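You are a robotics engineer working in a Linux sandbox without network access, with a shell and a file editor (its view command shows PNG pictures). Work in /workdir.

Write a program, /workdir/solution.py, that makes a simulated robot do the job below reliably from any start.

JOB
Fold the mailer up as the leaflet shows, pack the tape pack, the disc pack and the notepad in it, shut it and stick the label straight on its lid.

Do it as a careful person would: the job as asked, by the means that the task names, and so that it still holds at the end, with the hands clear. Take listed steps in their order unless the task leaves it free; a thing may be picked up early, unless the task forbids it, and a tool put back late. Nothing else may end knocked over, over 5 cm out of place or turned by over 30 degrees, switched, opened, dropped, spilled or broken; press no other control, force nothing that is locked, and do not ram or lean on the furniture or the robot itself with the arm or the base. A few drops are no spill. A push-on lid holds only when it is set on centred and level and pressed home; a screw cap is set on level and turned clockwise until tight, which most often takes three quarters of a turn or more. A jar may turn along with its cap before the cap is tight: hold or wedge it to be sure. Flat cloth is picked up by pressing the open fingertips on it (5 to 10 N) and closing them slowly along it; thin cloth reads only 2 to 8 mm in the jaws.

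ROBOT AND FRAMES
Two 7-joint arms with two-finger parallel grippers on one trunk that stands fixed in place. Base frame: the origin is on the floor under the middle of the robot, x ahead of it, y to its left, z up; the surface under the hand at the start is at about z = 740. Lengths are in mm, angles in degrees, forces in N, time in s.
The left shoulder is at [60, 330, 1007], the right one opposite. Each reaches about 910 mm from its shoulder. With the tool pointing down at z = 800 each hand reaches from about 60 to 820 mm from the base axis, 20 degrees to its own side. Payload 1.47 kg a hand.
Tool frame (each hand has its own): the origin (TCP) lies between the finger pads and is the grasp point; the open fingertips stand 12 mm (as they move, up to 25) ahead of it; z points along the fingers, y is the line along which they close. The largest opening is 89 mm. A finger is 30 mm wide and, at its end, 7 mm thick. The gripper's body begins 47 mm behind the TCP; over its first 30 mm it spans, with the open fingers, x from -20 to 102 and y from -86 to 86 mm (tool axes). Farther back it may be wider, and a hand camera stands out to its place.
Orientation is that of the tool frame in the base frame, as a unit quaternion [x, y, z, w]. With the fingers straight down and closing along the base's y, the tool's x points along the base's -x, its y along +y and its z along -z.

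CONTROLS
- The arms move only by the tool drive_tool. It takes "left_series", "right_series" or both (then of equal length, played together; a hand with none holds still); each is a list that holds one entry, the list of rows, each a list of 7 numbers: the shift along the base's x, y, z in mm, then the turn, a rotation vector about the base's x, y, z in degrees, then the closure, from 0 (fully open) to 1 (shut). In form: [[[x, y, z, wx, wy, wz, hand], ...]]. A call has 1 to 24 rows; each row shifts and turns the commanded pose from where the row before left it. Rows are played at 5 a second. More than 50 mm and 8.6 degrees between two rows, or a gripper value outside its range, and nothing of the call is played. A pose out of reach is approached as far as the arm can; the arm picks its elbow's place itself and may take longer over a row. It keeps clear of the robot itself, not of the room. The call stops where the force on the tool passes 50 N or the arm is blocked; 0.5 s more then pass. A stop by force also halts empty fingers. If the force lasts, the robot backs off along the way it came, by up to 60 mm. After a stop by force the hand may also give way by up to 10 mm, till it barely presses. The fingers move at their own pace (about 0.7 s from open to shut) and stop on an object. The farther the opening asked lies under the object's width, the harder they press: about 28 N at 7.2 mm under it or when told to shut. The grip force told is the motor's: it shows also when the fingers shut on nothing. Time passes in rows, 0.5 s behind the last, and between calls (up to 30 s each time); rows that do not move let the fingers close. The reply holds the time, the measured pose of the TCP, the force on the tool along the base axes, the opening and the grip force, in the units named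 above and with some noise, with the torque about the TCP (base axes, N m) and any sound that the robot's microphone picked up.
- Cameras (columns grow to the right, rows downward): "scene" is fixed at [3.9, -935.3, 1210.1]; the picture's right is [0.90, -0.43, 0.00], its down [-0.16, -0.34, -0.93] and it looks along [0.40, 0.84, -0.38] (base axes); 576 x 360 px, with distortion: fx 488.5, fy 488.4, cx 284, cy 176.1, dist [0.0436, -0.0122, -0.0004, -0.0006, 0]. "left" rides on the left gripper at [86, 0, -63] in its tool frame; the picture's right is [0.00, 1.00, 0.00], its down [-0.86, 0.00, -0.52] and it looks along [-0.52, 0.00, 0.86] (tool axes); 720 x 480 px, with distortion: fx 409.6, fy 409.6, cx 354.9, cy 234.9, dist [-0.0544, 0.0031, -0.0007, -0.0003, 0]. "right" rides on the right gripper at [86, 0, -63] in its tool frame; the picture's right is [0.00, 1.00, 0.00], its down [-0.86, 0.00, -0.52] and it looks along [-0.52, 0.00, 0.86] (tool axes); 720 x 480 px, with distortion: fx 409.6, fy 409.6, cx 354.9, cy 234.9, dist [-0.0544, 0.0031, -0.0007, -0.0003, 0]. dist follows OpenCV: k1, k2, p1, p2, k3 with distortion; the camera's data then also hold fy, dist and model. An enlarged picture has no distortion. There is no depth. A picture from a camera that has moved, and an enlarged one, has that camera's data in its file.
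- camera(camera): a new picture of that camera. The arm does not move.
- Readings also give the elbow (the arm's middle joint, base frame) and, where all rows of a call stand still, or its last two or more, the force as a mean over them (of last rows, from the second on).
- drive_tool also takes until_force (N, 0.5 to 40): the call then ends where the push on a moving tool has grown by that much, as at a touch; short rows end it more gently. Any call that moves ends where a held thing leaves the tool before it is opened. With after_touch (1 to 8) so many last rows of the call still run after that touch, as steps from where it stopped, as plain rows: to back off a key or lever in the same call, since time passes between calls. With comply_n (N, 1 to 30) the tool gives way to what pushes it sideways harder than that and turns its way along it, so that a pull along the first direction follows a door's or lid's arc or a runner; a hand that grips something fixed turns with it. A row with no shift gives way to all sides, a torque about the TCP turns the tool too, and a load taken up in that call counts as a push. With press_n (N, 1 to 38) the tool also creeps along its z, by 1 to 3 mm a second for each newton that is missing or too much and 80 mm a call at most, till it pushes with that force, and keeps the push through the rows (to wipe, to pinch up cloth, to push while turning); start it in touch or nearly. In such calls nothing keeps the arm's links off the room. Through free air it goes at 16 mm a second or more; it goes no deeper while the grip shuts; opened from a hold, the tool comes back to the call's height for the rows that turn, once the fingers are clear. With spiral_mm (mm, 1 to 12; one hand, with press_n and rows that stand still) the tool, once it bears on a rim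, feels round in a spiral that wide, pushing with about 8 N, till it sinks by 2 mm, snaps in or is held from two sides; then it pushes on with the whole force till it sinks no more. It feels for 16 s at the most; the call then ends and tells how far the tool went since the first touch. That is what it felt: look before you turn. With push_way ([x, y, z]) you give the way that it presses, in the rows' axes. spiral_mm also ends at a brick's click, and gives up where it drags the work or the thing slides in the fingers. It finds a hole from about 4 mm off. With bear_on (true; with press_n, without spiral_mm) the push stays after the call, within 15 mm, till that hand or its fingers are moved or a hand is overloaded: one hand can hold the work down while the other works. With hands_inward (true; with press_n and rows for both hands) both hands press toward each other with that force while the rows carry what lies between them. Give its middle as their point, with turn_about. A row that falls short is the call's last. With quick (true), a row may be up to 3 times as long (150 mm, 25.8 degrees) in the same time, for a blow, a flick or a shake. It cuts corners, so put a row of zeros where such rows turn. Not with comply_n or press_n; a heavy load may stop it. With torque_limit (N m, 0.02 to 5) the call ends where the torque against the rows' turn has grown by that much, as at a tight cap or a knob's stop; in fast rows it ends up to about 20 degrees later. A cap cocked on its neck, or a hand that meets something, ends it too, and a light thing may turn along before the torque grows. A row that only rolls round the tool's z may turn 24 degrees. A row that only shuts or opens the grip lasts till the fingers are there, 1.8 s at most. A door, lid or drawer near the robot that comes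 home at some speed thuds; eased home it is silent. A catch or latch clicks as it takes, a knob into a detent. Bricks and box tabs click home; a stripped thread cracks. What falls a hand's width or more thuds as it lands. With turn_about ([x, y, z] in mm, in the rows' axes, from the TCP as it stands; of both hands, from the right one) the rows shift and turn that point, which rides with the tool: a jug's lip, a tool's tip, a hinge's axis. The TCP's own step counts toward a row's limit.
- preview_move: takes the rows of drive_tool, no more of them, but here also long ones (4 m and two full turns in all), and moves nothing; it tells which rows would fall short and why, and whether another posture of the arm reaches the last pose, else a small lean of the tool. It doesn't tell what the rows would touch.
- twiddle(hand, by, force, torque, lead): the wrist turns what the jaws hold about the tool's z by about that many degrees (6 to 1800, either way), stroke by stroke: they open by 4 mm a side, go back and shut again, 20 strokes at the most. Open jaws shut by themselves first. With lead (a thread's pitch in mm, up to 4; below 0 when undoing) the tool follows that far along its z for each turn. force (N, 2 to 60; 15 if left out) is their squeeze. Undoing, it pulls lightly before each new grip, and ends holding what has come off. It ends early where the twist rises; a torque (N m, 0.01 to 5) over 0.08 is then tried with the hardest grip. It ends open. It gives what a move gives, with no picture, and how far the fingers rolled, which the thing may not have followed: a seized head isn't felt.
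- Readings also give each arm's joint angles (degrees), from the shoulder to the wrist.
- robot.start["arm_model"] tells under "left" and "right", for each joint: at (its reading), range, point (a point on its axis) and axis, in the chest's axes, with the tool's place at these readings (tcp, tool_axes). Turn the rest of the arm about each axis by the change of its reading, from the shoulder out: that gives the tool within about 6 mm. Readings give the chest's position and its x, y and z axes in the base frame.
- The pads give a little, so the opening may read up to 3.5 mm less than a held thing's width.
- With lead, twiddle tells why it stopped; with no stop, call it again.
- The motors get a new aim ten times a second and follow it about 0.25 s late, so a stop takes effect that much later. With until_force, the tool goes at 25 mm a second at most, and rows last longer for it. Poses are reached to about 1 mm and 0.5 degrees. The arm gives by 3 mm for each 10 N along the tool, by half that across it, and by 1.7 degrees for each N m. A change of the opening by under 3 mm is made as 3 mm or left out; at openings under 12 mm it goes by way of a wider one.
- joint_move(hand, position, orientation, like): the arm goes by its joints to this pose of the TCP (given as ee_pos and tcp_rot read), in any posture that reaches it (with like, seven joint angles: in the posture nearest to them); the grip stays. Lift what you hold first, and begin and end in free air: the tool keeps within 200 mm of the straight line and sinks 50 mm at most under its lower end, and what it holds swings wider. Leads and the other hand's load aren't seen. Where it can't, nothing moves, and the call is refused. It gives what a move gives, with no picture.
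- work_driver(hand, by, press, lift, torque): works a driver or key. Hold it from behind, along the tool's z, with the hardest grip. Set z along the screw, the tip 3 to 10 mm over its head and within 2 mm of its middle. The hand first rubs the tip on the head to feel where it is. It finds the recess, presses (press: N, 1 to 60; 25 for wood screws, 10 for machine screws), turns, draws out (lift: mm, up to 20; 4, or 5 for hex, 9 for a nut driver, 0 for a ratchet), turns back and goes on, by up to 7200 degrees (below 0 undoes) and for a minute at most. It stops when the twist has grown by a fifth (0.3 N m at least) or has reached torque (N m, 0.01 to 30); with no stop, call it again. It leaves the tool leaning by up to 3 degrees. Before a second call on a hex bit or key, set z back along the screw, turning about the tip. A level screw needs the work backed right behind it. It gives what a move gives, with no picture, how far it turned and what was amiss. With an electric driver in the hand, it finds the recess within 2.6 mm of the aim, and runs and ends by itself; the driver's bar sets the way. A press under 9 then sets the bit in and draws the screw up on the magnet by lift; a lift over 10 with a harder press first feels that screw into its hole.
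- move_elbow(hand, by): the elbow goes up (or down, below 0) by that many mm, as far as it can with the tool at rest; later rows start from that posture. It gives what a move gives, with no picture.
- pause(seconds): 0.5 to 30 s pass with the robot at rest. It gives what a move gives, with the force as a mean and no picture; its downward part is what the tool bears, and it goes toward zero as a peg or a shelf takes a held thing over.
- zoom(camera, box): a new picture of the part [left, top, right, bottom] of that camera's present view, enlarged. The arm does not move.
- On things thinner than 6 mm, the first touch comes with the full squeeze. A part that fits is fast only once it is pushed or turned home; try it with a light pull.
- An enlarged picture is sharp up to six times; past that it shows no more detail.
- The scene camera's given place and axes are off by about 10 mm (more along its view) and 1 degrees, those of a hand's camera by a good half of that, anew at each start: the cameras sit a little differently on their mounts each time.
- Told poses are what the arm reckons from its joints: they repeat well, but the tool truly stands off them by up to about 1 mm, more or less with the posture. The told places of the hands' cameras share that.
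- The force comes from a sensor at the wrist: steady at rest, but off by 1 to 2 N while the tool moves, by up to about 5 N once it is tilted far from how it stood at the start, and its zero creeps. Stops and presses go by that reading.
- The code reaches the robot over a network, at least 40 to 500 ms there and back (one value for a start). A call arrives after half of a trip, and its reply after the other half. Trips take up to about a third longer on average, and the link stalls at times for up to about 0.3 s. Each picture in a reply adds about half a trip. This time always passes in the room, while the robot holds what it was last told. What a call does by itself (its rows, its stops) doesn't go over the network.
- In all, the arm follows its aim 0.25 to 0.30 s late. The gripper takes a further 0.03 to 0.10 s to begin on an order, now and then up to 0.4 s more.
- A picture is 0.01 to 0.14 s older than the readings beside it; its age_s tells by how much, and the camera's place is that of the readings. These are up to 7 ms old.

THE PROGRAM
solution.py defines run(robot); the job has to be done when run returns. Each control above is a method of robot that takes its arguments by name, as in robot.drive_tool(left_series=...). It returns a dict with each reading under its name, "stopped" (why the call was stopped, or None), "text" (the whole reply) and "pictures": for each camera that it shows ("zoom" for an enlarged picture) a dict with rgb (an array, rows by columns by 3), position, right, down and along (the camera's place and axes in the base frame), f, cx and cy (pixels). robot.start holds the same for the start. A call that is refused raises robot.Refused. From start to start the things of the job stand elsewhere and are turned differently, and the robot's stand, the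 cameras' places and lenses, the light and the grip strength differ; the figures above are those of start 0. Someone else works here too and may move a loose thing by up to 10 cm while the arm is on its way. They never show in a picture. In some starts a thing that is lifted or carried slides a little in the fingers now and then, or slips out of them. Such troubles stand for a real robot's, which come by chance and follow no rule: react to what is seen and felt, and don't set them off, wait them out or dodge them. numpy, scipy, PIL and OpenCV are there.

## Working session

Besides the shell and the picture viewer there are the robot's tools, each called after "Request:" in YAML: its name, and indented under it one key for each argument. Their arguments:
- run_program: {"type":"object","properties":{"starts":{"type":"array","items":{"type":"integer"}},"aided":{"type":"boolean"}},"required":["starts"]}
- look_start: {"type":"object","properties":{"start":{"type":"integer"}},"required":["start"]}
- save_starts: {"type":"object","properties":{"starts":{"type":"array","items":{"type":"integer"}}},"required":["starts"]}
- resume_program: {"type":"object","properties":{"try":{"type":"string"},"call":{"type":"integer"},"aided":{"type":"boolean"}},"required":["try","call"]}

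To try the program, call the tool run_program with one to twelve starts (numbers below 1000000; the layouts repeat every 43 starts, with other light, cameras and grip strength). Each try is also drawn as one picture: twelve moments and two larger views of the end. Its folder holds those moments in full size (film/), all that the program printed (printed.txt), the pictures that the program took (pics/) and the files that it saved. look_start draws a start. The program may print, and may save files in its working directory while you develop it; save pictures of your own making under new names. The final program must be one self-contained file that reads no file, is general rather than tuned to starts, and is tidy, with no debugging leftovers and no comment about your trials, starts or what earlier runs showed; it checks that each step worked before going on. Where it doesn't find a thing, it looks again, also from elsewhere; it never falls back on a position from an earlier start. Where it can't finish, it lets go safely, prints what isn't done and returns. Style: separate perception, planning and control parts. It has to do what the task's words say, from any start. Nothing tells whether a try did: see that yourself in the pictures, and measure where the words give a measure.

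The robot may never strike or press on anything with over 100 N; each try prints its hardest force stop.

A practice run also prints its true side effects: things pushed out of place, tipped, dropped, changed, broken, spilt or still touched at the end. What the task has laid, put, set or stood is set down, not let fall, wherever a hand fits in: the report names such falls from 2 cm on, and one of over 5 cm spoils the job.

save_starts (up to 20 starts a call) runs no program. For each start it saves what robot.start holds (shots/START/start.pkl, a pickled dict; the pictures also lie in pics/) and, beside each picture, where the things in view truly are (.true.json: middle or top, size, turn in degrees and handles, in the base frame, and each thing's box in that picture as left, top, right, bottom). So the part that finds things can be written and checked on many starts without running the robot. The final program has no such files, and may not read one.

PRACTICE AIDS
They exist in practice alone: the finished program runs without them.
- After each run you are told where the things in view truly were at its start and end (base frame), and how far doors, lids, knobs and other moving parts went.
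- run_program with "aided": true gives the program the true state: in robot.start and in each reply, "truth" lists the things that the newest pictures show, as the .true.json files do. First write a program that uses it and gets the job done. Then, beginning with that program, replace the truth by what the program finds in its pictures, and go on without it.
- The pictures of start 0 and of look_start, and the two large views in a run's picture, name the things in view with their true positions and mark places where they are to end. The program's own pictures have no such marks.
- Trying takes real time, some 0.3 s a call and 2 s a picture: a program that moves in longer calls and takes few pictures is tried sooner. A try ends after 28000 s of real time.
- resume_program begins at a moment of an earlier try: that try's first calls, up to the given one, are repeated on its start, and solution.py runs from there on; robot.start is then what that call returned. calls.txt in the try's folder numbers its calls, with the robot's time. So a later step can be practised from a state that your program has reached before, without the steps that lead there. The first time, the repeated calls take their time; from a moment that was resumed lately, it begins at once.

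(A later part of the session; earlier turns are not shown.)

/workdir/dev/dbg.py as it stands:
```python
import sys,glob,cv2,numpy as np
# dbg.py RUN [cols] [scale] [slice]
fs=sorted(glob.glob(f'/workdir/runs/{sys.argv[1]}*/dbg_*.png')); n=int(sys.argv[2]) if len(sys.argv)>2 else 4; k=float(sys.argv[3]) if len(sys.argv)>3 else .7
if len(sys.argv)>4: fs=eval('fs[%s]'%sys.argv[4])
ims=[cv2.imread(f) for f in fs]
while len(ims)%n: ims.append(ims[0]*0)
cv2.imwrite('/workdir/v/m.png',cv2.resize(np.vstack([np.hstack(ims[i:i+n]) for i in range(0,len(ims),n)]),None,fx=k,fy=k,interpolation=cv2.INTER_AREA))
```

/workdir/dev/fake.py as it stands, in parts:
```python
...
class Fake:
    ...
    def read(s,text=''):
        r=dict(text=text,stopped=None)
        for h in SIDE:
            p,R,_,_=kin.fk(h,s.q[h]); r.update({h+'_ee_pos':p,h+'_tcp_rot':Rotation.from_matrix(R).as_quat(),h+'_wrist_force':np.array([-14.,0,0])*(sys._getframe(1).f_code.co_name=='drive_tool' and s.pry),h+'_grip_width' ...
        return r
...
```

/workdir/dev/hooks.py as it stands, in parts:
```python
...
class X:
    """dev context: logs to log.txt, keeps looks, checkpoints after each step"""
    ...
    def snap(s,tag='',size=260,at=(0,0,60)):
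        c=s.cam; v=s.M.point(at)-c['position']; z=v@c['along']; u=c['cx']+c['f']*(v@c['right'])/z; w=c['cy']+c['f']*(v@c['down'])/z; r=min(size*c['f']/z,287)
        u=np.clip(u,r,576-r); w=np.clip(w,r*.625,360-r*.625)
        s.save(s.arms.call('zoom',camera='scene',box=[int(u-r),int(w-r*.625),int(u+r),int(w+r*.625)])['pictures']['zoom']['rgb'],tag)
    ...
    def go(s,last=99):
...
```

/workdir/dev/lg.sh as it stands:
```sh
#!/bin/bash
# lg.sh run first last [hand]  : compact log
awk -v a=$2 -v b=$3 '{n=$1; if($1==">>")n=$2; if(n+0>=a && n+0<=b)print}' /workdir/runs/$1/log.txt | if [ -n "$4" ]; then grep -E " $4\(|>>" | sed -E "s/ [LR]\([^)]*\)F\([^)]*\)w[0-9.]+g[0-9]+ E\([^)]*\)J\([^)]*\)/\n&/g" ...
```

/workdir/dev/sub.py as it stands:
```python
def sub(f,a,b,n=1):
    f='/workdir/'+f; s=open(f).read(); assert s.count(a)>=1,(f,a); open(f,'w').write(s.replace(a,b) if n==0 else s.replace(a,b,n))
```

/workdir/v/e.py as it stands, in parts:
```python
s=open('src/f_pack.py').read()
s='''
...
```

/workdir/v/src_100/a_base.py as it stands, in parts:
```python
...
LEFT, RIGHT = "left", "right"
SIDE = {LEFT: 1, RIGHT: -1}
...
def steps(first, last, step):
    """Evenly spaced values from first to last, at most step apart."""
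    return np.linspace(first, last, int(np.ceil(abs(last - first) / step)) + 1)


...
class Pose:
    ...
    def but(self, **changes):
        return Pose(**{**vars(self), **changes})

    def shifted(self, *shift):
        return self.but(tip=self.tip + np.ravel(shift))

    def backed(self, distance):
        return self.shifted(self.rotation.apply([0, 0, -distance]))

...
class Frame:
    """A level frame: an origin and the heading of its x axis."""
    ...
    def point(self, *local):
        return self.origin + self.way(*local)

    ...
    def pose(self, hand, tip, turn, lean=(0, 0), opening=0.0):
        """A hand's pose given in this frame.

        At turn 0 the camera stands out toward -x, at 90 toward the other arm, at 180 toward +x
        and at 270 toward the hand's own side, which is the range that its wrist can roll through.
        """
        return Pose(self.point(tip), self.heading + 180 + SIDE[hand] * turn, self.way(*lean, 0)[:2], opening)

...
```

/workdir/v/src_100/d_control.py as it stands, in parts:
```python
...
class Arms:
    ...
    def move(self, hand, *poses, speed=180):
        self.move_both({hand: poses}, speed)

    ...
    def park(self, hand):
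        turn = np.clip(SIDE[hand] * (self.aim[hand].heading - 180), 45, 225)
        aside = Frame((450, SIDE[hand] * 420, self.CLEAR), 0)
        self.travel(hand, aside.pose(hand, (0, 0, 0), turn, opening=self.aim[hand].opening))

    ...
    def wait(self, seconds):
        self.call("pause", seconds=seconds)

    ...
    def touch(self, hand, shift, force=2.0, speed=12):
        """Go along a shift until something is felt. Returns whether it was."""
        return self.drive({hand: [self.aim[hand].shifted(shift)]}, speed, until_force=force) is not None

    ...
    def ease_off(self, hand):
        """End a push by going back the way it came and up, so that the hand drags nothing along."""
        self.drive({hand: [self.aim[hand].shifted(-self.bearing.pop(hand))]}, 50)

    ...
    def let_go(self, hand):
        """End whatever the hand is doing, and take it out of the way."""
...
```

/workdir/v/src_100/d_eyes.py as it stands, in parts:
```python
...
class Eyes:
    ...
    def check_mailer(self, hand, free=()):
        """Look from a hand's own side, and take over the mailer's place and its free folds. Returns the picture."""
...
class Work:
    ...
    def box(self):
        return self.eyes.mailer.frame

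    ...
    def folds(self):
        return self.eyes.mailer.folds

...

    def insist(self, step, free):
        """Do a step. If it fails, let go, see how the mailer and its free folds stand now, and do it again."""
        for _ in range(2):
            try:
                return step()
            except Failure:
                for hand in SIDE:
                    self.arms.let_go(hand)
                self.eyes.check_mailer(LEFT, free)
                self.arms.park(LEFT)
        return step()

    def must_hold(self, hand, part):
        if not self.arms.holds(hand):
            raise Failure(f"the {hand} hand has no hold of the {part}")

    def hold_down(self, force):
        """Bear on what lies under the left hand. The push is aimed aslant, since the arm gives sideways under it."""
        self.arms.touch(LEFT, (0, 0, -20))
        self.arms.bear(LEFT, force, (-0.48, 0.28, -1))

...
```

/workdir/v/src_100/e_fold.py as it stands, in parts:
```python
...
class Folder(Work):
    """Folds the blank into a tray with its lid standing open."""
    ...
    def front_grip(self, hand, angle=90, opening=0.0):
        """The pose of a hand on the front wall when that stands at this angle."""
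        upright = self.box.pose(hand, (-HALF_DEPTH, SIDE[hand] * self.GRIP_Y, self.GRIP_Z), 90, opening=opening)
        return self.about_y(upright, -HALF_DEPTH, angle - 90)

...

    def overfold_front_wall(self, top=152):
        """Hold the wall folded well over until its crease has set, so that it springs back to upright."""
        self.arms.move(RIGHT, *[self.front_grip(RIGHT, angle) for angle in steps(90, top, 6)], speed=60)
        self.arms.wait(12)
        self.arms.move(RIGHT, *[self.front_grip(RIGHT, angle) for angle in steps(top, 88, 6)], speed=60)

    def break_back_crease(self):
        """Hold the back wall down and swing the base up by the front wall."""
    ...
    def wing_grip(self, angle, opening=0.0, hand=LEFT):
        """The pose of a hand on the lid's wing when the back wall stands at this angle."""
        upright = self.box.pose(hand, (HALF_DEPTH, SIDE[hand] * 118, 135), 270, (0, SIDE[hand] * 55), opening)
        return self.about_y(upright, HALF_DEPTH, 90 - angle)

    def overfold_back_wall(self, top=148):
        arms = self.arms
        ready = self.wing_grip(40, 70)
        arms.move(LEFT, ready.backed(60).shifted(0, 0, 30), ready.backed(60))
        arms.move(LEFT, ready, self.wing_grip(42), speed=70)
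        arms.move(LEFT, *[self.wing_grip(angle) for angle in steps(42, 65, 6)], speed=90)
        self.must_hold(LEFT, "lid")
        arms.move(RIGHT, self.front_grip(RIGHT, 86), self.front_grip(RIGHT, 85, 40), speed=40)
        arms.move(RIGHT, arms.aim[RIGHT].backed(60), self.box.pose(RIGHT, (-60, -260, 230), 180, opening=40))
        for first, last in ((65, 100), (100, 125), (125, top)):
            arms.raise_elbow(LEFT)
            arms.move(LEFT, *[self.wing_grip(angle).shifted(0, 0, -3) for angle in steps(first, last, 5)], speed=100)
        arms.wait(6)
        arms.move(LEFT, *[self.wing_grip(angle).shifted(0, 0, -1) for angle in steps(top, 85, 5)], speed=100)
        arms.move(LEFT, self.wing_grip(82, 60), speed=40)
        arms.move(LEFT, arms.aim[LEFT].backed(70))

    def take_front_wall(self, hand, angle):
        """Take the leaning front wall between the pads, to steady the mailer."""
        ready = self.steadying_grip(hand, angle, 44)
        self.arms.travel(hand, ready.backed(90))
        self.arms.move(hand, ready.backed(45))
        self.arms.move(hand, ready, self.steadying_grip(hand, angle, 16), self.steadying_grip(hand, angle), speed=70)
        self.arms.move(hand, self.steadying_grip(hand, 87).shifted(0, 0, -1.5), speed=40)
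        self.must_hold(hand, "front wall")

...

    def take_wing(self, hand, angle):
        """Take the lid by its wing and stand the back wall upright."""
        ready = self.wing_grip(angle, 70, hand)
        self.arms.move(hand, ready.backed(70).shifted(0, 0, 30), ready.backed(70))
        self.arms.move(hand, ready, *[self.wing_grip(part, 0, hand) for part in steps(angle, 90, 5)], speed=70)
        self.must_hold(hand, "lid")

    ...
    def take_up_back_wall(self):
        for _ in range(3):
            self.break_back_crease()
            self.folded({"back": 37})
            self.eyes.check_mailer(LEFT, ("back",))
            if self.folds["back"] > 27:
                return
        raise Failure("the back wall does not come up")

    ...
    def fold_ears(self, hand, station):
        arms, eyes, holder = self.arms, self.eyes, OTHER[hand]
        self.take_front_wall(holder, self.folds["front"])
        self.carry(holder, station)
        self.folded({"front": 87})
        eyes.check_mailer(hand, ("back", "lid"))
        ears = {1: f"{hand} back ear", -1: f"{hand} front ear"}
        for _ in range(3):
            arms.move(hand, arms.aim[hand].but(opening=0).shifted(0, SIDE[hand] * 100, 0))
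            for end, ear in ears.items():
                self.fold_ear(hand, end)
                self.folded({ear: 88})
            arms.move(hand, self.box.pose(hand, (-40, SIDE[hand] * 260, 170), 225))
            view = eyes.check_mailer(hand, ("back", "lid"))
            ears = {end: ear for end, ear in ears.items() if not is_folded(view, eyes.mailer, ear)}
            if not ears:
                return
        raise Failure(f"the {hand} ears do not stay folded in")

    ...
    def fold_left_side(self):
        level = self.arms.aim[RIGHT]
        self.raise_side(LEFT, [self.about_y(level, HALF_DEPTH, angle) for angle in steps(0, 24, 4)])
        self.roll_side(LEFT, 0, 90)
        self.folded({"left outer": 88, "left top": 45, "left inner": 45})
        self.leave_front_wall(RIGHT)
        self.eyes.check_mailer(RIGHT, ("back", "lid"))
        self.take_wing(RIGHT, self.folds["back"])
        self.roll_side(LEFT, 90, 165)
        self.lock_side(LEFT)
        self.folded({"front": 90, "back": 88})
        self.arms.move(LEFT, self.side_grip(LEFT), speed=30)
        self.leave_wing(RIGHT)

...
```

View /workdir/v/m.png

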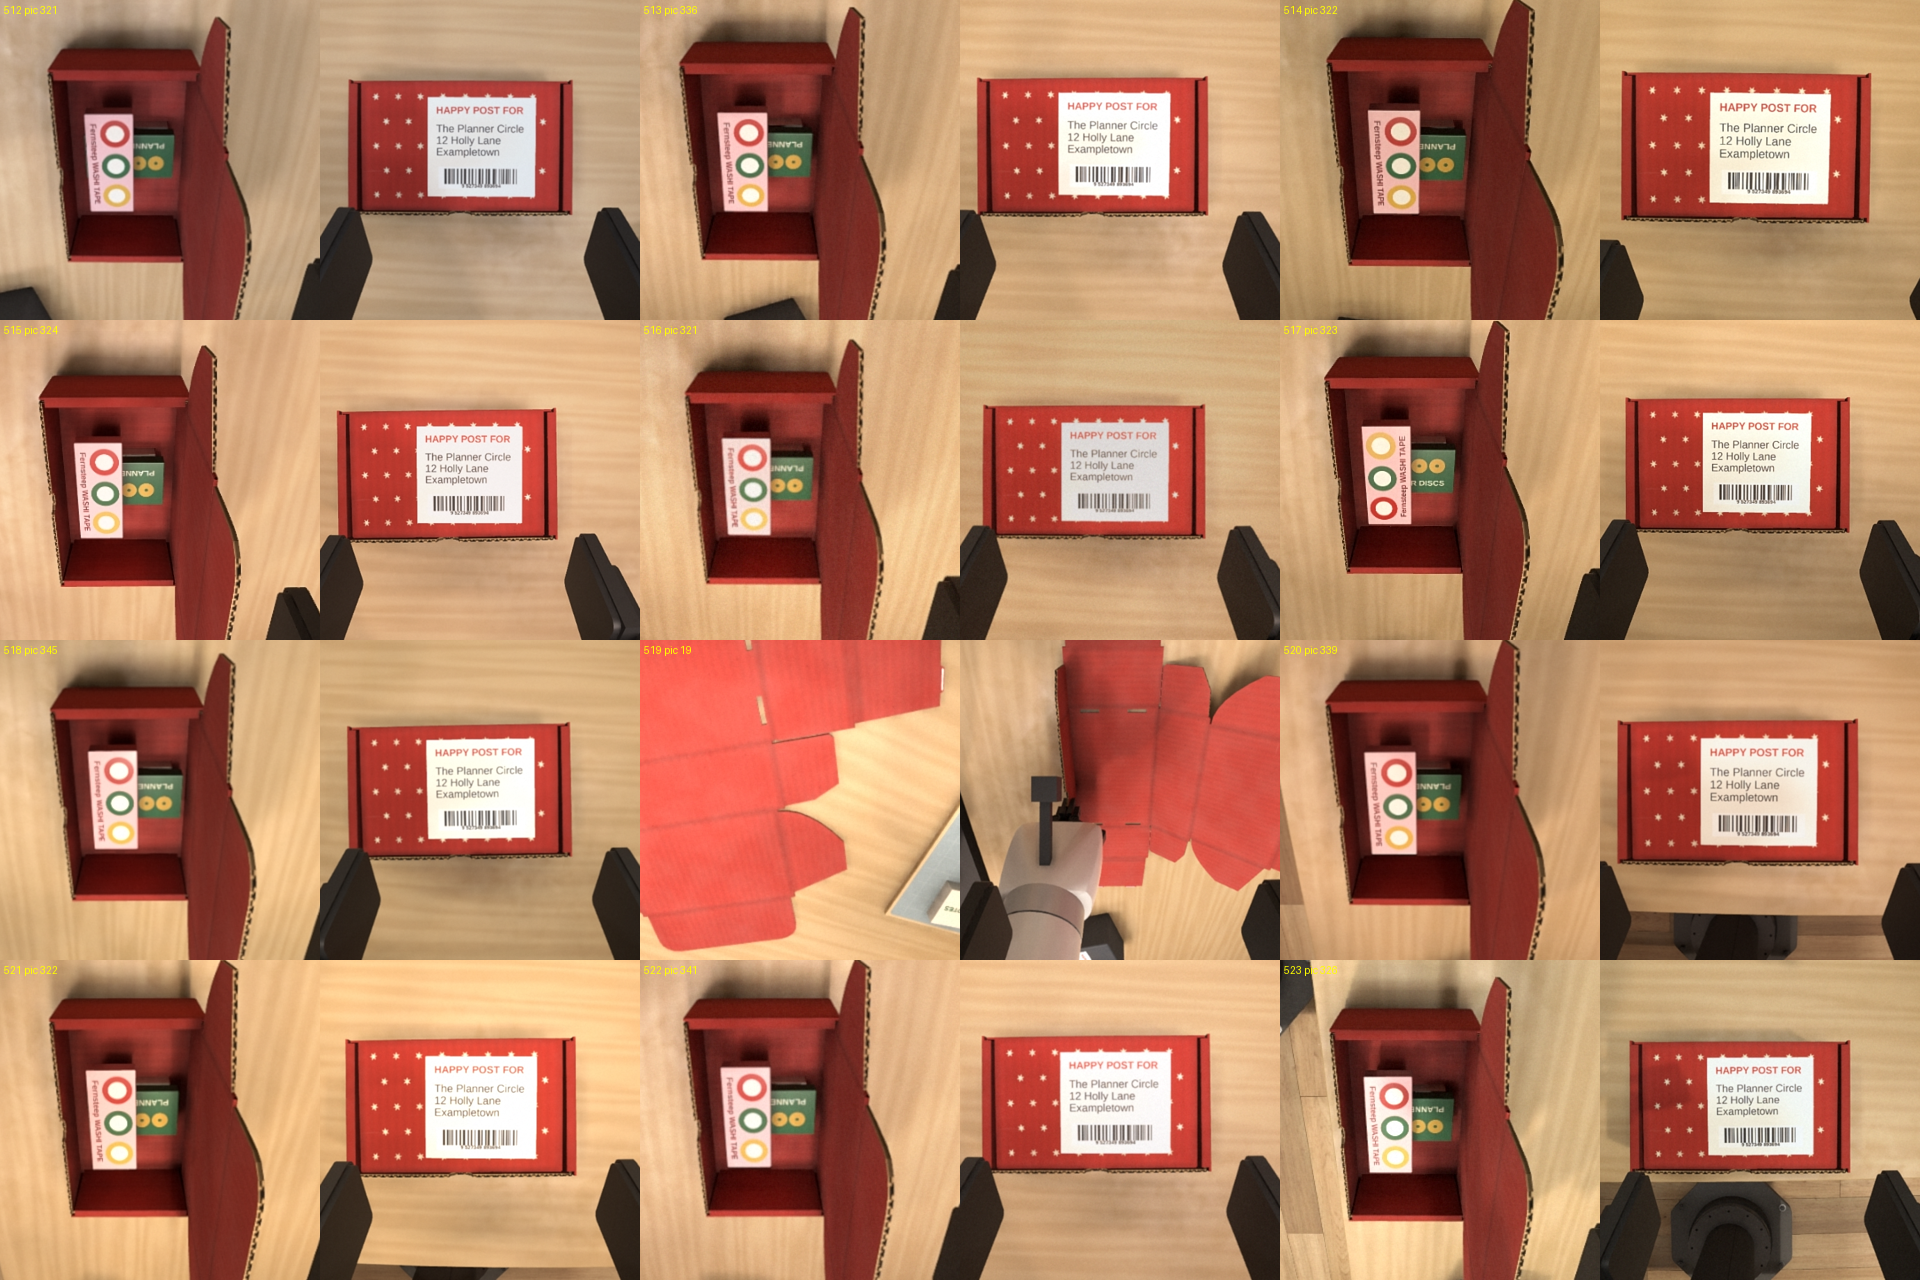

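```bash
cd /workdir; sed -n 60,110p dev/fake.py | cut -c1-260; sed -n 125,150p src/f_pack.py; cat dev/ends.py
```

```text
        return Mailer(s.mailer.frame,f,1)
    def spot(s,view,thing,near,radius,floors):
        s.places[thing.name]=Frame(s.true[thing.name].origin,s.true[thing.name].heading) if radius not in(60,70) else Frame(near,s.mailer.frame.heading-90); return s.places[thing.name]
    def confirm(s,view,thing,*r): return s.places[thing.name]
    def glimpse(s,view,thing,frame,*r): return frame
def run1(n,trace=False,edit=None):
    global find_blank,fit_outline,taken_places,find_drooping,is_folded
    is_folded=lambda *a:True
    find_drooping=lambda v,f,*r:f
    T=TR.truth(n); m=T['mailer']; M=Mailer(Frame((*m['centre'][:2],740),m['yaw']+90),{},1)
    find_blank=lambda v:M; fit_outline=lambda *a,**k:(M,{h:0 for h in SIDE})
    b=T.get('goods board') or dict(centre=[m['centre'][0]+30,m['centre'][1]+360,744],yaw=90,size=[170,320,8])
    def taken_places(views,frame,half,pitch):
        im=np.zeros((2*half+1,)*2,np.uint8); lx=m['centre'][0]+400
        for P in(TR.corners(b),np.array([(lx,m['centre'][1]+200),(lx,m['centre'][1]-200),(lx+150,m['centre'][1]-200),(lx+150,m['centre'][1]+200)])): cv2.fillConvexPoly(im,((P-frame.origin[:2])/pitch+half).astype(np.int32),1)
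        return im>0
    r=Fake(pickle.load(open(f'/workdir/shots/{n}/start.pkl','rb'))); a=Arms(r); a.clicks=99; e=Blind(a); r.trace=trace
    e.true={t.name:Frame(top_of(t,T[t.name]['centre'] if t.name in T else np.array(b['centre'])+(100*k-100,0,0),8),T[t.name]['yaw'] if t.name in T else 90) for k,t in enumerate(GOODS)}
    e.true['label']=Frame(T['label']['centre'],T['label']['yaw']); places=[]
    if edit: edit(e)
    try:
        for step in sum(job(a,e,take_stock(a,e)),()):
            step(); p='%.0f,%.0f,%.0f'%(*e.mailer.frame.origin[:2],e.mailer.frame.heading)
            if p not in places: places.append(p)
    except Failure as f: places.append(str(f))
    return n,' '.join(places),r.bad,r.rows
import os; exec(os.environ.get('SET',''))
if __name__=='__main__':
    from multiprocessing import Pool
    ns=[int(x) for x in sys.argv[1:] if x!='t'] or range(43)
    res=[run1(ns[0],True)] if 't' in sys.argv else Pool(2).map(run1,ns,1); S={}
    for n,p,bad,rows in res:
        if len(res)<8: print(n,p,rows)
        for k,v in bad.items(): S.setdefault(k,[]).append((v,n))
    for k,v in sorted(S.items()): print(*k,len(v),' '.join('%d:%.0f'%(n,x) for x,n in sorted(v)[::-1][:7]))
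    pickle.dump(res,open('/workdir/v/fake.pkl','wb'))
            eyes.spot(view, other, place.origin, 130, self.FLOORS)
        wide = astride(thing, place)
        arms.move(LEFT, raised(LEFT, wide, TABLE + 130), wide.shifted(0, 0, 35))
        place = eyes.confirm(eyes.view(LEFT), thing, self.FLOORS)
        if not place or self.draw_aside(thing, place) or not self.grab(thing, astride(thing, place)):
            return None
        return possible_holds(thing)[0]

    def make_room(self):
        """Slide the tray away from something that has fallen against it."""
        x, y, _ = self.box.origin
        if y < FOR_PACKING.y[0] - 30:
            raise Failure("a thing has fallen where it cannot be gripped")
        self.arms.park(LEFT)
        self.take_wall(RIGHT)
        self.carry(RIGHT, FOR_PACKING._replace(x=(x,) * 3, y=(y - 65,) * 3))
        self.leave_wall(RIGHT)
        self.arms.park(RIGHT)

    def pick_fallen(self, thing, lie):
        """Returns the left hand's hold on a thing that has fallen, or None. It takes it level and clear of the tray."""
        arms = self.arms
        self.eyes.places[thing.name] = lie.place
        grip = free_grip(thing, lie, self.eyes.mailer)
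        if not grip:
            self.make_room()
import sys,glob,json
from PIL import Image,ImageDraw
run=sys.argv[1]; ds=sorted(glob.glob(f'/workdir/runs/{run}_*'))
W=Image.new('RGB',(6*320,((len(ds)+2)//3)*320))
for i,d in enumerate(ds):
    fs=sorted(glob.glob(d+'/pics/*_left.png')); rs=sorted(glob.glob(d+'/pics/*_right.png'))
    n=lambda f:int(f.split('/')[-1][:3])
    packed=fs[-3]
    a=Image.open(packed).crop((220,60,540,380)); b=Image.open(fs[-1]).crop((130,20,590,480)).resize((320,320))
    ImageDraw.Draw(a).text((4,4),d.split('start')[-1]+' pic '+str(n(packed)),fill='yellow')
    W.paste(a,((i%3)*640,(i//3)*320)); W.paste(b,((i%3)*640+320,(i//3)*320))
    print(d[-3:],' '.join(f.split('/')[-1][:3]+f.split('_')[-1][0] for f in sorted(glob.glob(d+'/pics/*.png'))[12:]))
W.save('/workdir/v/m.png')
```

```bash
cd /workdir; grep -n "^SIDE\|^OTHER\|^LEFT" src/a_base.py; python3 - <<'E'
exec(open('dev/sub.py').read())
sub('src/d_eyes.py','''    def insist(self, step, free):
        """Do a step. If it fails, let go, see how the mailer and its free folds stand now, and do it again."""
        for _ in range(2):
            try:
                return step()
            except Failure:
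                for hand in SIDE:
                    self.arms.let_go(hand)
                self.eyes.check_mailer(LEFT, free)
                self.arms.park(LEFT)
        return step()
''','''    def insist(self, step, free, hands=(LEFT, RIGHT)):
        """Do a step. If it fails, let go, see how the mailer and its free folds stand now, and do it again."""
        for _ in range(2):
            try:
                return step()
            except Failure:
                for hand in hands:
                    self.arms.let_go(hand)
                self.eyes.check_mailer(hands[0], free)
                self.arms.park(hands[0])
        return step()
''')
sub('src/e_fold.py','''    def overfold_front_wall(self, top=152):
        """Hold the wall folded well over until its crease has set, so that it springs back to upright."""
        self.arms.move(RIGHT, *[self.front_grip(RIGHT, angle) for angle in steps(90, top, 6)], speed=60)
        self.arms.wait(12)
        self.arms.move(RIGHT, *[self.front_grip(RIGHT, angle) for angle in steps(top, 88, 6)], speed=60)
''','''    def renew_front_grip(self):
        """Feel for the table. If the front wall has slid up in the fingers, grip it anew. Returns whether it had."""
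        arms, grip, aside = self.arms, self.arms.aim[RIGHT], self.arms.aim[LEFT]
        arms.touch(RIGHT, (0, 0, -36), 3)
        if grip.tip[2] - arms.aim[RIGHT].tip[2] < 6:
            return False
        holder = self.box.pose(LEFT, (10, 145, 17), 225, (0, 25))
        arms.move(LEFT, holder.backed(90), holder)
        self.hold_down(8)
        arms.move(RIGHT, arms.aim[RIGHT].but(opening=14), grip.but(opening=14), grip, grip, speed=40)
        arms.ease_off(LEFT)
        arms.move(LEFT, holder.backed(90), aside)
        self.must_hold(RIGHT, "front wall")
        return True

    def overfold_front_wall(self, top=152):
        """Hold the wall folded well over until its crease has set, so that it springs back to upright."""
        for _ in range(3):
            self.arms.move(RIGHT, *[self.front_grip(RIGHT, angle) for angle in steps(90, top, 6)], speed=60)
            self.arms.wait(12)
            self.arms.move(RIGHT, *[self.front_grip(RIGHT, angle) for angle in steps(top, 88, 6)], speed=60)
            if not self.renew_front_grip():
                return
''')
sub('src/e_fold.py','''    def overfold_back_wall(self, top=148):
        arms = self.arms
        ready = self.wing_grip(40, 70)
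        arms.move(LEFT, ready.backed(60).shifted(0, 0, 30), ready.backed(60))
        arms.move(LEFT, ready, self.wing_grip(42), speed=70)
        arms.move(LEFT, *[self.wing_grip(angle) for angle in steps(42, 65, 6)], speed=90)
        self.must_hold(LEFT, "lid")
        arms.move(RIGHT''','''    def lift_lid(self):
        """Take the leaning lid by its wing, and raise it so far that the blank cannot tip back."""
        arms, ready = self.arms, self.wing_grip(40, 70)
        arms.move(LEFT, ready.backed(60).shifted(0, 0, 30), ready.backed(60))
        arms.move(LEFT, ready, self.wing_grip(42), speed=70)
        arms.move(LEFT, *[self.wing_grip(angle) for angle in steps(42, 65, 6)], speed=90)
        self.must_hold(LEFT, "lid")

    def overfold_back_wall(self, top=148):
        arms = self.arms
        self.insist(self.lift_lid, ("back",), (LEFT,))
        arms.move(RIGHT''')
sub('src/e_fold.py','''    def take_front_wall(self, hand, angle):
        """Take the leaning front wall between the pads, to steady the mailer."""
        ready''','''    def take_front_wall(self, hand):
        """Take the leaning front wall between the pads, to steady the mailer."""
        angle = self.folds["front"]
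        ready''')
sub('src/e_fold.py','''self.take_front_wall(holder, self.folds["front"])''','''self.insist(partial(self.take_front_wall, holder), ("front", "back", "lid"), (holder,))''')
sub('src/e_fold.py','''    def take_wing(self, hand, angle):
        """Take the lid by its wing and stand the back wall upright."""
''','''    def take_wing(self, hand):
        """Take the lid by its wing and stand the back wall upright."""
        angle = self.folds["back"]
''')
sub('src/e_fold.py','''self.take_wing(RIGHT, self.folds["back"])''','''self.insist(partial(self.take_wing, RIGHT), ("back", "lid"), (RIGHT,))''')
sub('src/e_fold.py','''            self.break_back_crease()
''','''            self.break_back_crease()
            self.renew_front_grip()
''')
E
awk 'length>120' src/*.py
cat > dev/exp_slide.py <<'E'
def run(robot):
    x=X(robot,resume=('092_start199','1')); a=x.arms; n={'o':0,'l':0,'w':0,'f':0,'b':0}
    def deeper(s,by):
        g=a.aim[RIGHT]; a.move(RIGHT,g.but(opening=12),g.but(opening=12).shifted(0,0,-by),g.shifted(0,0,-by),g.shifted(0,0,-by),speed=40); a.move(RIGHT,g,speed=40); x.snap('slid')
    of=Folder.overfold_front_wall
    def over(s): deeper(s,24); of(s); x.snap('overfolded')
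    Folder.overfold_front_wall=over
    def miss(name,key,shift):
        f=getattr(Folder,name)
        def g(s,*r):
            n[key]+=1
            if n[key]==1: s.eyes.mailer.frame=Frame(s.box.point(*shift),s.box.heading)
            f(s,*r); x.snap(name)
        setattr(Folder,name,g)
    miss('lift_lid','l',(0,55,0)); miss('take_front_wall','f',(-55,0,0)); miss('take_wing','w',(0,-55,0))
    x.go(6)
E
python3 dev/build.py dev/exp_slide.py; OMP_NUM_THREADS=1 OPENBLAS_NUM_THREADS=1 timeout 400 python3 dev/fake.py
```

```text
14:LEFT, RIGHT = "left", "right"
15:SIDE = {LEFT: 1, RIGHT: -1}
16:OTHER = {LEFT: RIGHT, RIGHT: LEFT}
fold_ear L j4 1 21:0
grab L j4 3 0:2 2:0 9:0
lift_front_wal L lim4 1 22:6
lift_front_wal L miss 1 22:508
lift_front_wal* L sweep 1 22:132
overfold_back_ L j4 3 40:4 36:1 32:0
pick L j4 1 0:0
push_away* L sweep 2 29:136 3:131
raise_side L lim7 3 40:6 32:1 12:0
sink L j4 3 0:2 2:0 9:0
take_stock* L j3 1 4:13
take_stock* L sink 1 4:133
take_stock* L sweep 1 4:147
take_wall* L sink 1 16:26
```

Request:
resume_program:
  try: "092_start199"
  call: 62
  aided: true

```text
start 199: the program ran to its end; ended at 306 s after 94 calls; force stops 0; side effects: parcel left dust is still touched; picture: runs/106_start199/film.png
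truly, at the start (base frame, mm): mailer middle [374.0, -43.0, 741.0], turned -83.0 degrees; mailer inside top [378.0, -43.0, 743.0], turned -83.0 degrees; disc pack middle [405.0, 340.0, 756.0], turned -93.0 degrees; notepad middle [505.0, 341.0, 756.0], turned -84.0 degrees; label middle [342.0, -416.0, 815.0], turned -77.0 degrees; mailer right back ear middle [485.0, -158.0, 741.0], turned to 0.0 degrees (shut 90.0, open 0.0); goods board middle [405.0, 340.0, 744.0], turned -89.0 degrees; mailer right outer wall middle [390.0, -182.0, 741.0], turned to 0.0 degrees (shut 90.0, open 0.0); mailer back wall middle [471.0, -31.0, 741.0], turned to -0.0 degrees (shut 90.0, open 0.0); mailer right wall top middle [395.0, -222.0, 741.0], turned to 0.0 degrees (shut 90.0, open 0.0); mailer right lid wing middle [581.0, -138.0, 741.0], turned to 0.0 degrees (shut 90.0, open 0.0); mailer right inner wall middle [400.0, -261.0, 741.0], turned to 0.0 degrees (shut 90.0, open 0.0); mailer left inner wall middle [347.0, 174.0, 741.0], turned to 0.0 degrees (shut 90.0, open 0.0); mailer lid middle [567.0, -20.0, 741.0], turned to -0.0 degrees (shut 90.0, open 0.0); mailer right front ear middle [293.0, -181.0, 741.0], turned to -0.0 degrees (shut 90.0, open 0.0); mailer left back ear middle [454.0, 95.0, 741.0], turned to 0.0 degrees (shut 90.0, open 0.0)
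truly, at the end (base frame, mm): mailer middle [434.0, -72.0, 770.0], turned -90.0 degrees; mailer inside top [438.0, -72.0, 769.0], turned -90.0 degrees; disc pack middle [405.0, 340.0, 756.0], turned -93.0 degrees; notepad middle [505.0, 341.0, 756.0], turned -84.0 degrees; label middle [342.0, -416.0, 815.0], turned -77.0 degrees; mailer left lid wing middle [527.0, 48.0, 843.0], turned to 5.4 degrees (shut 90.0, open 0.0); mailer tuck flap middle [503.0, -71.0, 933.0], turned to -0.0 degrees (shut 90.0, open 0.0); mailer lid middle [530.0, -71.0, 844.0], turned to 68.4 degrees (shut 90.0, open 0.0); mailer left front ear middle [385.0, 55.0, 833.0], turned to -18.0 degrees (shut 90.0, open 0.0); mailer left back ear middle [517.0, 56.0, 762.0], turned to -3.6 degrees (shut 90.0, open 0.0); mailer left outer wall middle [435.0, 68.0, 771.0], turned to 2.9 degrees (shut 90.0, open 0.0); mailer front wall middle [394.0, -72.0, 831.0], turned to 86.2 degrees (shut 90.0, open 0.0); mailer left wall top middle [435.0, 108.0, 773.0], turned to 0.1 degrees (shut 90.0, open 0.0); mailer left inner wall middle [436.0, 147.0, 775.0], turned to 0.0 degrees (shut 90.0, open 0.0); mailer back wall middle [518.0, -71.0, 764.0], turned to 65.0 degrees (shut 90.0, open 0.0); mailer right lid wing middle [530.0, -191.0, 844.0], turned to 0.2 degrees (shut 90.0, open 0.0)
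truly, parts that move: mailer right back ear turns from 90 (shut) to 0 (open) degrees: 0 at the start, -7.4 to 0.1 on the way, -7.4 at the end; mailer right outer wall turns from 90 (shut) to 0 (open) degrees: 0 at the start, 0 to 0.4 on the way, -0 at the end; mailer back wall turns from 90 (shut) to 0 (open) degrees: -0 at the start, -0 to 145.2 on the way, 65 at the end; mailer right wall top turns from 90 (shut) to 0 (open) degrees: 0 at the start, 0 to 0 on the way, 0 at the end; mailer right lid wing turns from 90 (shut) to 0 (open) degrees: 0 at the start, 0 to 0.2 on the way, 0.2 at the end; mailer right inner wall turns from 90 (shut) to 0 (open) degrees: 0 at the start, 0 to 0 on the way, -0 at the end; mailer left inner wall turns from 90 (shut) to 0 (open) degrees: 0 at the start, 0 to 0 on the way, 0 at the end; mailer lid turns from 90 (shut) to 0 (open) degrees: -0 at the start, -1 to 68.4 on the way, 68.4 at the end
FAILED 155 Failure a move was out of reach ['fold_right_ears', 'fold_ears', 'insist', 'g', 'take_front_wall', 'travel', 'move', 'move_both']
```

```bash
cd /workdir; W=190 bash dev/lg.sh 106 62 155 | sed -E 's/ E\([-0-9,]*\)//g' | cut -c1-190; python3 dev/dbg.py 106 3 0.7
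```

```text
awk: fatal: cannot open file `/workdir/runs/106/log.txt' for reading: No such file or directory
```

View /workdir/v/m.png

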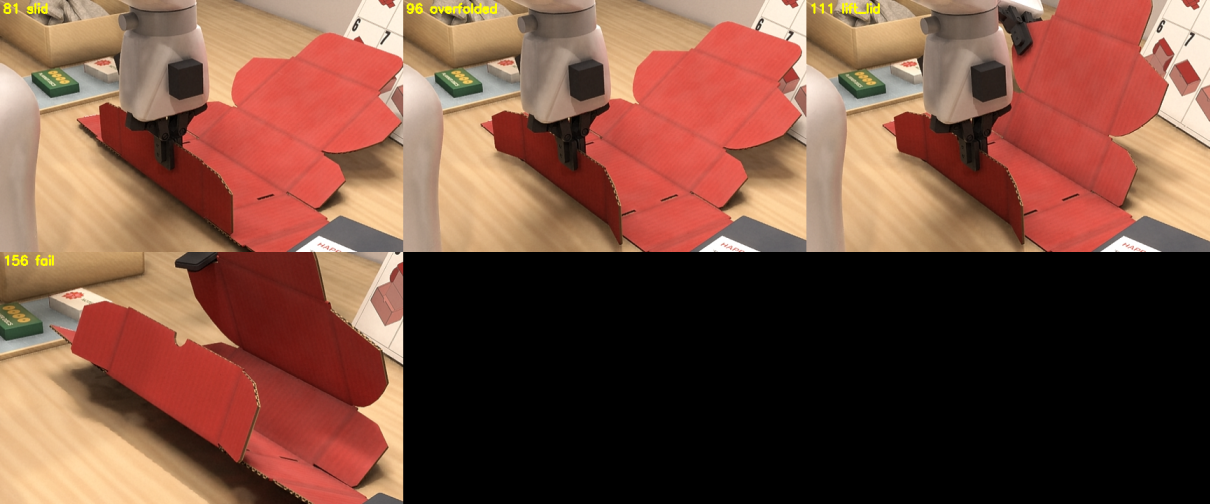

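```bash
cd /workdir; W=220 bash dev/lg.sh 106_start199 70 156 | sed -E 's/ E\([-0-9,]*\)//g' | cut -c1-200
```

```text
70 break_back_c L(114,238,168)F(0,-1,0)w0.0g22J(-2,8,2,118,34,71,29)  M(31,-1,55) -0 t59
71 break_back_c R(-61,-28,49)F(0,0,2)w2.8g25J(29,-3,16,149,2,34,-46) F=90 B=37 M(0,-1,2) -0 t0
72 renew_front_ R(-61,-28,49)F(0,0,2)w2.8g25J(29,-3,16,149,1,34,-46)  
73 take_up_back L(115,238,310)F(0,0,-1)w0.0g23J(-3,2,1,102,32,90,40)  M(1,-1,2) -0 t0
74 take_up_back* L(11,113,312)F(0,0,0)w0.0g23J(25,-12,12,111,2,81,126)  
75 take_up_back L(9,114,324)F(0,0,0)w88.8g0J(25,-12,12,111,3,80,126)  M(0,-1,2) -0 t0
76 SEE take_up_back ag 0.80 err [-2.  -0.7] 0.1 moved 2,0 back 37/37
77 stand_up_wal L(117,240,171)F(0,0,0)w0.0g23J(12,9,-13,115,35,73,29)  M(-1,-1,2) 0 t0
78 carry R(-64,-28,49)F(0,1,1)w2.8g25J(25,0,13,146,0,34,-52) B=35 M(-2,-1,2) 0 t0
79 deeper R(-52,-24,40)F(7,-3,24)w7.2g22J(25,3,12,146,-4,29,-49) F=80 M(19,1,2) 0 t0
80 deeper R(-63,-28,49)F(0,1,1)w2.8g18J(25,0,13,146,0,34,-52) F=85 M(-2,-2,6) 0 t4
82 overfold_fro R(-20,-27,27)F(-1,1,13)w8.0g24J(14,59,11,70,13,108,-68) F=142 lFE=-7 rFE=-7 M(13,-1,1) 0 t0
83 overfold_fro  F=148 lFE=-28 rFE=-28 M(10,-2,4) 0 t2
84 overfold_fro R(-63,-27,48)F(1,0,0)w2.8g19J(24,0,14,147,-2,32,-50) F=85 lFE=-13 rFE=-13 M(-1,-2,6) 0 t3
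85 renew_front_ R(-64,-27,40)F(0,0,1)w2.8g20J(24,1,14,147,-2,31,-50) F=88 M(-1,-2,2) 0 t0
86 renew_front_ L(9,145,17)F(0,-1,0)w0.0g23J(26,13,2,139,55,27,23)  
87 renew_front_ L(10,145,8)F(0,0,1)w0.0g23J(25,15,3,138,57,26,21)  
88 renew_front_ L(10,145,7)F(1,-2,7)w0.0g23J(25,15,3,138,58,25,20)  
89 renew_front_ R(-63,-28,48)F(-2,0,2)w2.8g25J(24,0,14,147,-2,32,-50)  
90 renew_front_ L(10,145,27)F(0,0,0)w0.0g22J(25,12,2,139,53,28,25)  M(0,-2,2) 0 t0
91 renew_front_ L(70,264,170)F(0,0,0)w0.0g22J(12,9,-12,115,35,73,29)  
92 overfold_fro R(-19,-28,28)F(-2,0,13)w4.8g26J(14,60,12,69,13,109,-67) F=146 lFE=-20 rFE=-20 M(3,0,1) 0 t0
93 overfold_fro  F=150 lFE=-36 rFE=-36 M(3,-1,2) 0 t0
94 overfold_fro R(-63,-28,48)F(0,0,0)w2.8g25J(24,-1,15,147,-2,32,-50) F=88 lFE=-18 rFE=-18 M(-1,-1,2) 0 t0
95 renew_front_ R(-63,-28,48)F(0,0,1)w2.8g25J(24,0,15,147,-2,32,-50)  M(0,-1,2) 0 t0
97 lift_lid L(190,167,109)F(-1,0,0)w70.0g0J(-1,63,-8,57,59,108,103)  M(0,-56,2) 0 t0
98 lift_lid L(161,117,92)F(0,0,0)w0.0g21J(4,55,-7,72,60,100,97)  
99 lift_lid L(117,119,122)F(0,0,0)w0.0g20J(11,31,-11,103,61,82,73)  
99 RETRY left the left hand has no hold of the lid
100 letgo L(117,119,122)F(0,0,0)w20.0g0J(11,31,-11,103,61,82,73)  
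101 letgo L(138,182,164)F(0,0,0)w20.0g0J(5,31,-14,96,57,91,75)  
102 letgo L(137,183,310)F(0,1,-1)w20.0g0J(3,23,-13,86,56,103,89)  
103 letgo* L(20,430,309)F(0,0,0)w20.0g0J(-25,-16,10,115,3,80,29)  
104 insist* L(10,114,312)F(0,0,0)w20.0g0J(18,-7,12,107,1,81,119)  
105 insist L(10,114,324)F(0,0,0)w88.8g0J(18,-7,12,107,1,81,120)  
106 SEE insist ag 0.71 err [-1.4 -1.1] -0.1 moved 1,-55 back 35/36
107 insist* L(20,486,311)F(0,0,0)w88.8g0J(-23,-15,9,117,3,79,30)  M(-1,-1,2) -0 t0
108 lift_lid L(190,166,110)F(0,0,0)w71.6g0J(-9,63,17,60,44,95,110)  
109 lift_lid L(161,118,90)F(-1,-1,-1)w2.8g24J(-6,57,18,72,46,86,105) B=41 
110 lift_lid L(118,119,122)F(1,-1,-1)w3.2g25J(-11,33,22,104,52,67,81) B=62 Lid=2 M(-2,0,2) -0 t1
112 overfold_bac R(-65,-28,48)F(0,0,0)w40.0g0J(24,-2,15,149,-6,29,-46)  M(-2,-1,2) 1 t0
113 overfold_bac R(-60,-260,230)F(0,0,0)w40.0g0J(-3,-33,3,142,2,70,-1)  M(-2,-1,2) -0 t1
   >> 114 left hand out of reach, approached as far as the arm can: row 1
114 overfold_bac^ L(118,119,123)F(0,0,0)w3.2g25J(-11,33,22,104,51,67,81)  
115 overfold_bac L(40,118,134)F(1,0,7)w3.2g25J(-14,5,30,139,82,48,34) B=93 Lid=7 M(-6,-2,2) 1 t0
   >> 116 left hand out of reach, approached as far as the arm can: row 1
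116 overfold_bac^ L(39,118,134)F(1,0,7)w3.2g25J(-14,5,30,139,82,48,34)  
117 overfold_bac L(-16,119,110)F(-3,0,7)w2.8g25J(-11,-4,33,156,118,48,-13) B=124 Lid=2 M(-3,0,1) -1 t0
   >> 118 left hand out of reach, approached as far as the arm can: row 1
118 overfold_bac^ L(-16,119,110)F(-3,0,7)w2.8g25J(-11,-4,33,156,117,48,-13)  
119 overfold_bac L(-48,119,76)F(2,0,12)w3.6g26J(-11,8,31,166,141,66,-62) B=140 Lid=11 lBE=-5 lLW=2 M(-1,0,1) -0 t0
120 overfold_bac  F=86 B=145 Lid=5 lBE=-21 
121 overfold_bac L(74,119,134)F(0,0,2)w3.2g25J(-12,16,26,125,65,54,57) B=84 Lid=0 lBE=-7 lLW=0 M(-2,-1,2) -1 t0
122 overfold_bac L(79,117,133)F(0,0,0)w59.6g0J(-12,18,25,123,64,55,61)  M(-2,-1,1) -1 t0
123 overfold_bac L(86,175,174)F(0,0,0)w59.6g0J(-17,13,21,122,59,65,63)  
124 stand_up_wal R(-60,-260,310)F(1,0,0)w40.0g0J(-3,-32,3,129,2,84,-1)  
125 stand_up_wal* R(18,-355,311)F(1,1,0)w40.0g0J(-24,-15,9,115,2,80,-15)  
126 stand_up_wal L(86,175,310)F(0,0,0)w59.6g0J(-18,2,20,112,56,79,78)  
127 stand_up_wal* L(11,115,316)F(0,0,0)w59.6g0J(0,-1,36,100,1,81,126)  
128 stand_up_wal L(10,114,324)F(0,0,0)w88.8g0J(0,-1,36,100,1,81,126)  
129 SEE stand_up_wal ag 1.00 err [-1.4 -0.7] -0.3 moved -1,0 front 86/86 back 83/83 lid 1/1
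130 take_front_w* L(-70,84,321)F(0,0,0)w88.8g0J(30,-31,12,133,21,63,123)  M(54,-1,1) -0 t0
131 take_front_w L(-70,81,126)F(0,0,0)w43.6g0J(34,-19,15,155,33,29,111)  
132 take_front_w L(-66,65,84)F(0,0,-1)w43.6g0J(36,-8,17,154,36,20,108)  
133 take_front_w L(-65,50,42)F(0,0,0)w0.0g22J(38,2,18,151,44,11,102)  
134 take_front_w L(-63,50,40)F(0,0,0)w0.0g23J(37,3,18,151,45,12,100)  
134 RETRY left the left hand has no hold of the front wall
135 letgo L(-63,50,40)F(0,0,0)w20.0g0J(37,3,18,151,45,12,101)  
136 letgo L(-68,78,114)F(0,0,0)w20.0g0J(36,-16,13,154,33,28,111)  
137 letgo L(-67,77,311)F(0,0,0)w20.0g0J(31,-30,11,132,21,63,123)  
138 letgo* L(69,486,310)F(0,0,0)w20.0g0J(-24,-15,10,115,3,81,30) rBE=-7 
139 insist* L(10,114,311)F(0,0,0)w20.0g0J(28,-9,12,109,2,80,128)  
140 insist L(10,114,325)F(0,0,0)w88.8g0J(28,-9,12,109,2,81,128)  
141 SEE insist ag 0.65 err [5.3 0.7] -0.9 moved 48,-1 front 184/86 back 75/83 lid 8/1
142 insist* L(25,487,310)F(0,1,0)w88.8g0J(-22,-15,8,117,2,78,30)  M(5,1,1) -1 t0
143 take_front_w* L(42,109,310)F(0,0,0)w88.8g0J(9,66,10,39,66,144,160)  
   >> 144 left hand out of reach, approached as far as the arm can: row 3 (row 3: the arm is stretched; short by 45.0 mm and 0.0 degrees)
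144 take_front_w L(41,100,229)F(2,5,24)w66.0g0J(10,84,14,19,61,144,161) B=80 Lid=10 lLW=2 M(5,1,2) -1 t0
144 RETRY left a move was out of reach
145 letgo L(39,100,220)F(1,2,4)w43.2g0J(10,84,15,21,60,143,160) B=85 Lid=3 M(5,-1,2) -1 t0
146 letgo L(39,100,227)F(1,1,16)w60.8g0J(10,84,15,20,60,143,160)  
   >> 147 left hand out of reach, approached as far as the arm can: row 1 (row 1: the arm is stretched; short by 10.0 mm and 1.0 degrees)
147 letgo L(43,101,227)F(1,0,16)w60.8g0J(10,84,15,20,60,143,160)  
148 letgo L(34,107,302)F(0,0,-1)w63.6g0J(9,66,8,40,65,144,158) B=83 Lid=1 M(5,-1,1) -1 t0
149 letgo* L(25,487,310)F(1,0,0)w63.6g0J(-25,-15,10,116,3,80,29)  
150 insist* L(10,113,316)F(0,1,0)w63.6g0J(17,-2,20,101,1,81,126)  
151 insist L(11,114,325)F(0,0,0)w88.8g0J(17,-2,20,101,1,81,126)  
152 SEE insist ag 0.71 err [-1.  -0.8] -0.3 moved 6,0 front 171/86 back 83/83 lid 1/1
153 insist* L(14,488,310)F(0,0,0)w88.8g0J(-23,-16,9,117,3,78,30)  M(-1,-1,1) -0 t0
154 take_front_w* L(31,114,311)F(0,0,0)w88.8g0J(8,61,13,40,53,140,151)  
   >> 155 left hand out of reach, approached as far as the arm can: row 4 (row 4: the arm is stretched; short by 42.0 mm and 0.0 degrees)
155 take_front_w L(39,99,188)F(1,2,4)w62.4g0J(7,84,42,21,24,136,154) B=65 Lid=68 lBE=-4 lLW=5 lOW=3 M(4,-5,30) 1 t27
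```

```bash
cd /workdir; grep -n "^def \|^class " src/c_sight.py; sed -n '/^def fit_outline/,/^def find_blank/p' src/c_sight.py | head -150; cat dev/fitall.py | cut -c1-250
```

```text
5:class View:
69:def tints(rgb):
75:def is_card(rgb):
80:def is_wood(red, yellow, bright):
84:def is_table(rgb):
94:def largest_patch(mask):
99:def rim(outline, pitch=6):
110:def both_faces(flat):
120:class Mailer:
147:def match_silhouette(views, guess, free=(), headings=(0,)):
176:def is_folded(view, mailer, panel):
183:def outline_edges(view, mailer, mount, span):
218:def fit_outline(views, guess, free=(), calibrate=()):
257:def find_blank(views):
272:def sketch(thing, pitch):
286:def match_print(view, frame, drawn, leeway, pitch):
302:def match_edges(view, frame, size, leeway, pitch):
321:def best(matches):
325:def turns(frame, widest, step):
329:def confirm_thing(view, thing, frame):
336:def find_thing(view, thing, near, radius):
355:def corners_of(thing, lie):
361:def plain_outline(view, thing, near, radius):
377:def beyond_hull(pixels, corners):
385:def find_fallen(views, thing, near, radius):
416:def signed_distances(mask):
422:def paper_at(view, point):
438:def find_drooping(view, flat, size, held):
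470:def taken_places(views, frame, half, pitch):
def fit_outline(views, guess, free=(), calibrate=()):
    """Refine a guess of the mailer on the edges in the pictures, and with it the mounts of the named cameras.

    Returns the mailer and the mounts.
    """
    count = 3 + len(free)
    spread = vec(30, 30, 10, *[15] * len(free), *[5, 5, 5, 0.6, 0.6, 0.6] * len(calibrate))
    values = np.zeros(len(spread))

    def unpack(values):
        mounts = {view.hand: view.mount for view in views}
        mounts.update({hand: values[count + 6 * k:count + 6 * k + 6] for k, hand in enumerate(calibrate)})
        return guess.changed(values[:count], free), mounts

    def misses(values):
        mailer, mounts = unpack(values)
        points = np.concatenate(mailer.placed(RIMS), 1)[:, :, 0]
        return np.concatenate([(view.pixels(points[face, index], mounts[view.hand]) * normal).sum(1) - edge
                               for view, (face, index, normal, edge) in zip(views, edges)])

    for span in (18, 12, 8, 5, 4, 4):
        mailer, mounts = unpack(values)
        edges = [outline_edges(view, mailer, mounts[view.hand], span) for view in views]
        miss = misses(values)
        found = np.isfinite(miss)
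        if found.sum() < 12:
            return guess.changed(np.zeros(count), free), mounts
        slopes = np.stack([(misses(values + step) - miss)[found] / step.sum() for step in np.diag(spread / 100)], 1)
        change = np.zeros(len(values))
        for _ in range(6):
            weight = 0.2 / (1 + ((miss[found] + slopes @ change) / (span / 5)) ** 2)
            change = -np.linalg.solve((slopes.T * weight) @ slopes + np.diag(spread ** -2),
                                      (slopes.T * weight) @ miss[found] + values / spread ** 2)
        values = values + change
    mailer, mounts = unpack(values)
    mailer.agreement = float(np.mean(np.nan_to_num(abs(misses(values)), nan=99) < 2.5))
    return mailer, mounts


def find_blank(views):
import sys; __name__,main='x',__name__
exec(open('dev/fits.py').read())
import os; exec(os.environ.get('SET',''))
__name__=main
def one(f):
    d=pickle.load(open(f,'rb'))
    if not d['mailer'] or 'mailer' not in d['T']: return None
    tag=d['tag']; e=Eyes(None); e.mailer=unp(d['mailer']); free=FREE.get(tag,())
    if tag=='crease_flap_' and d['hand']==LEFT: free=('lid',)
    if tag=='fold_right_s' and 'right outer' in e.mailer.folds: free=('lid',)
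    if 'PRE' in globals(): free=PRE(e.mailer,tag,free)
    t=time.time(); m=e.fit_mailer(mk(d),free,(0,-25,25)); T=d['T']; c=T['mailer']
    fe=[abs(m.folds[n]-T['mailer %s wall'%n]['now']) for n in free if n in('front','back') and 'mailer %s wall'%n in T]
    return tag+d['hand'][0],m.agreement,*m.frame.local(c['centre'])[:2],wrap(c['yaw']+90-m.frame.heading),max(fe,default=0),time.time()-t,f[5:24]
if __name__=='__main__':
    from multiprocessing import Pool
    fs=[f for a in sys.argv[1:] for f in sorted(glob.glob('runs/%s*/look_*.pkl'%a)) if any(k in f for k in list(FREE)+['lift_front','take_up','push_away'])]
    R=[r for r in Pool(2).map(one,fs,4) if r]
    for tag in sorted({r[0] for r in R}):
        rs=[r for r in R if r[0]==tag]; A=np.array([r[1:7] for r in rs]); E=np.hypot(A[:,1],A[:,2])
        print('%-14s n%3d ag min %.2f mean %.2f | err mean %s rms %.1f max %.1f | turn max %.1f | fold rms %.1f max %.1f | %.1fs'%(tag,len(A),A[:,0].min(),A[:,0].mean(),A[:,1:3].mean(0),np.sqrt((E**2).mean()),E.max(),abs(A[:,3]).max(),np.sqrt((A[:,4]
```

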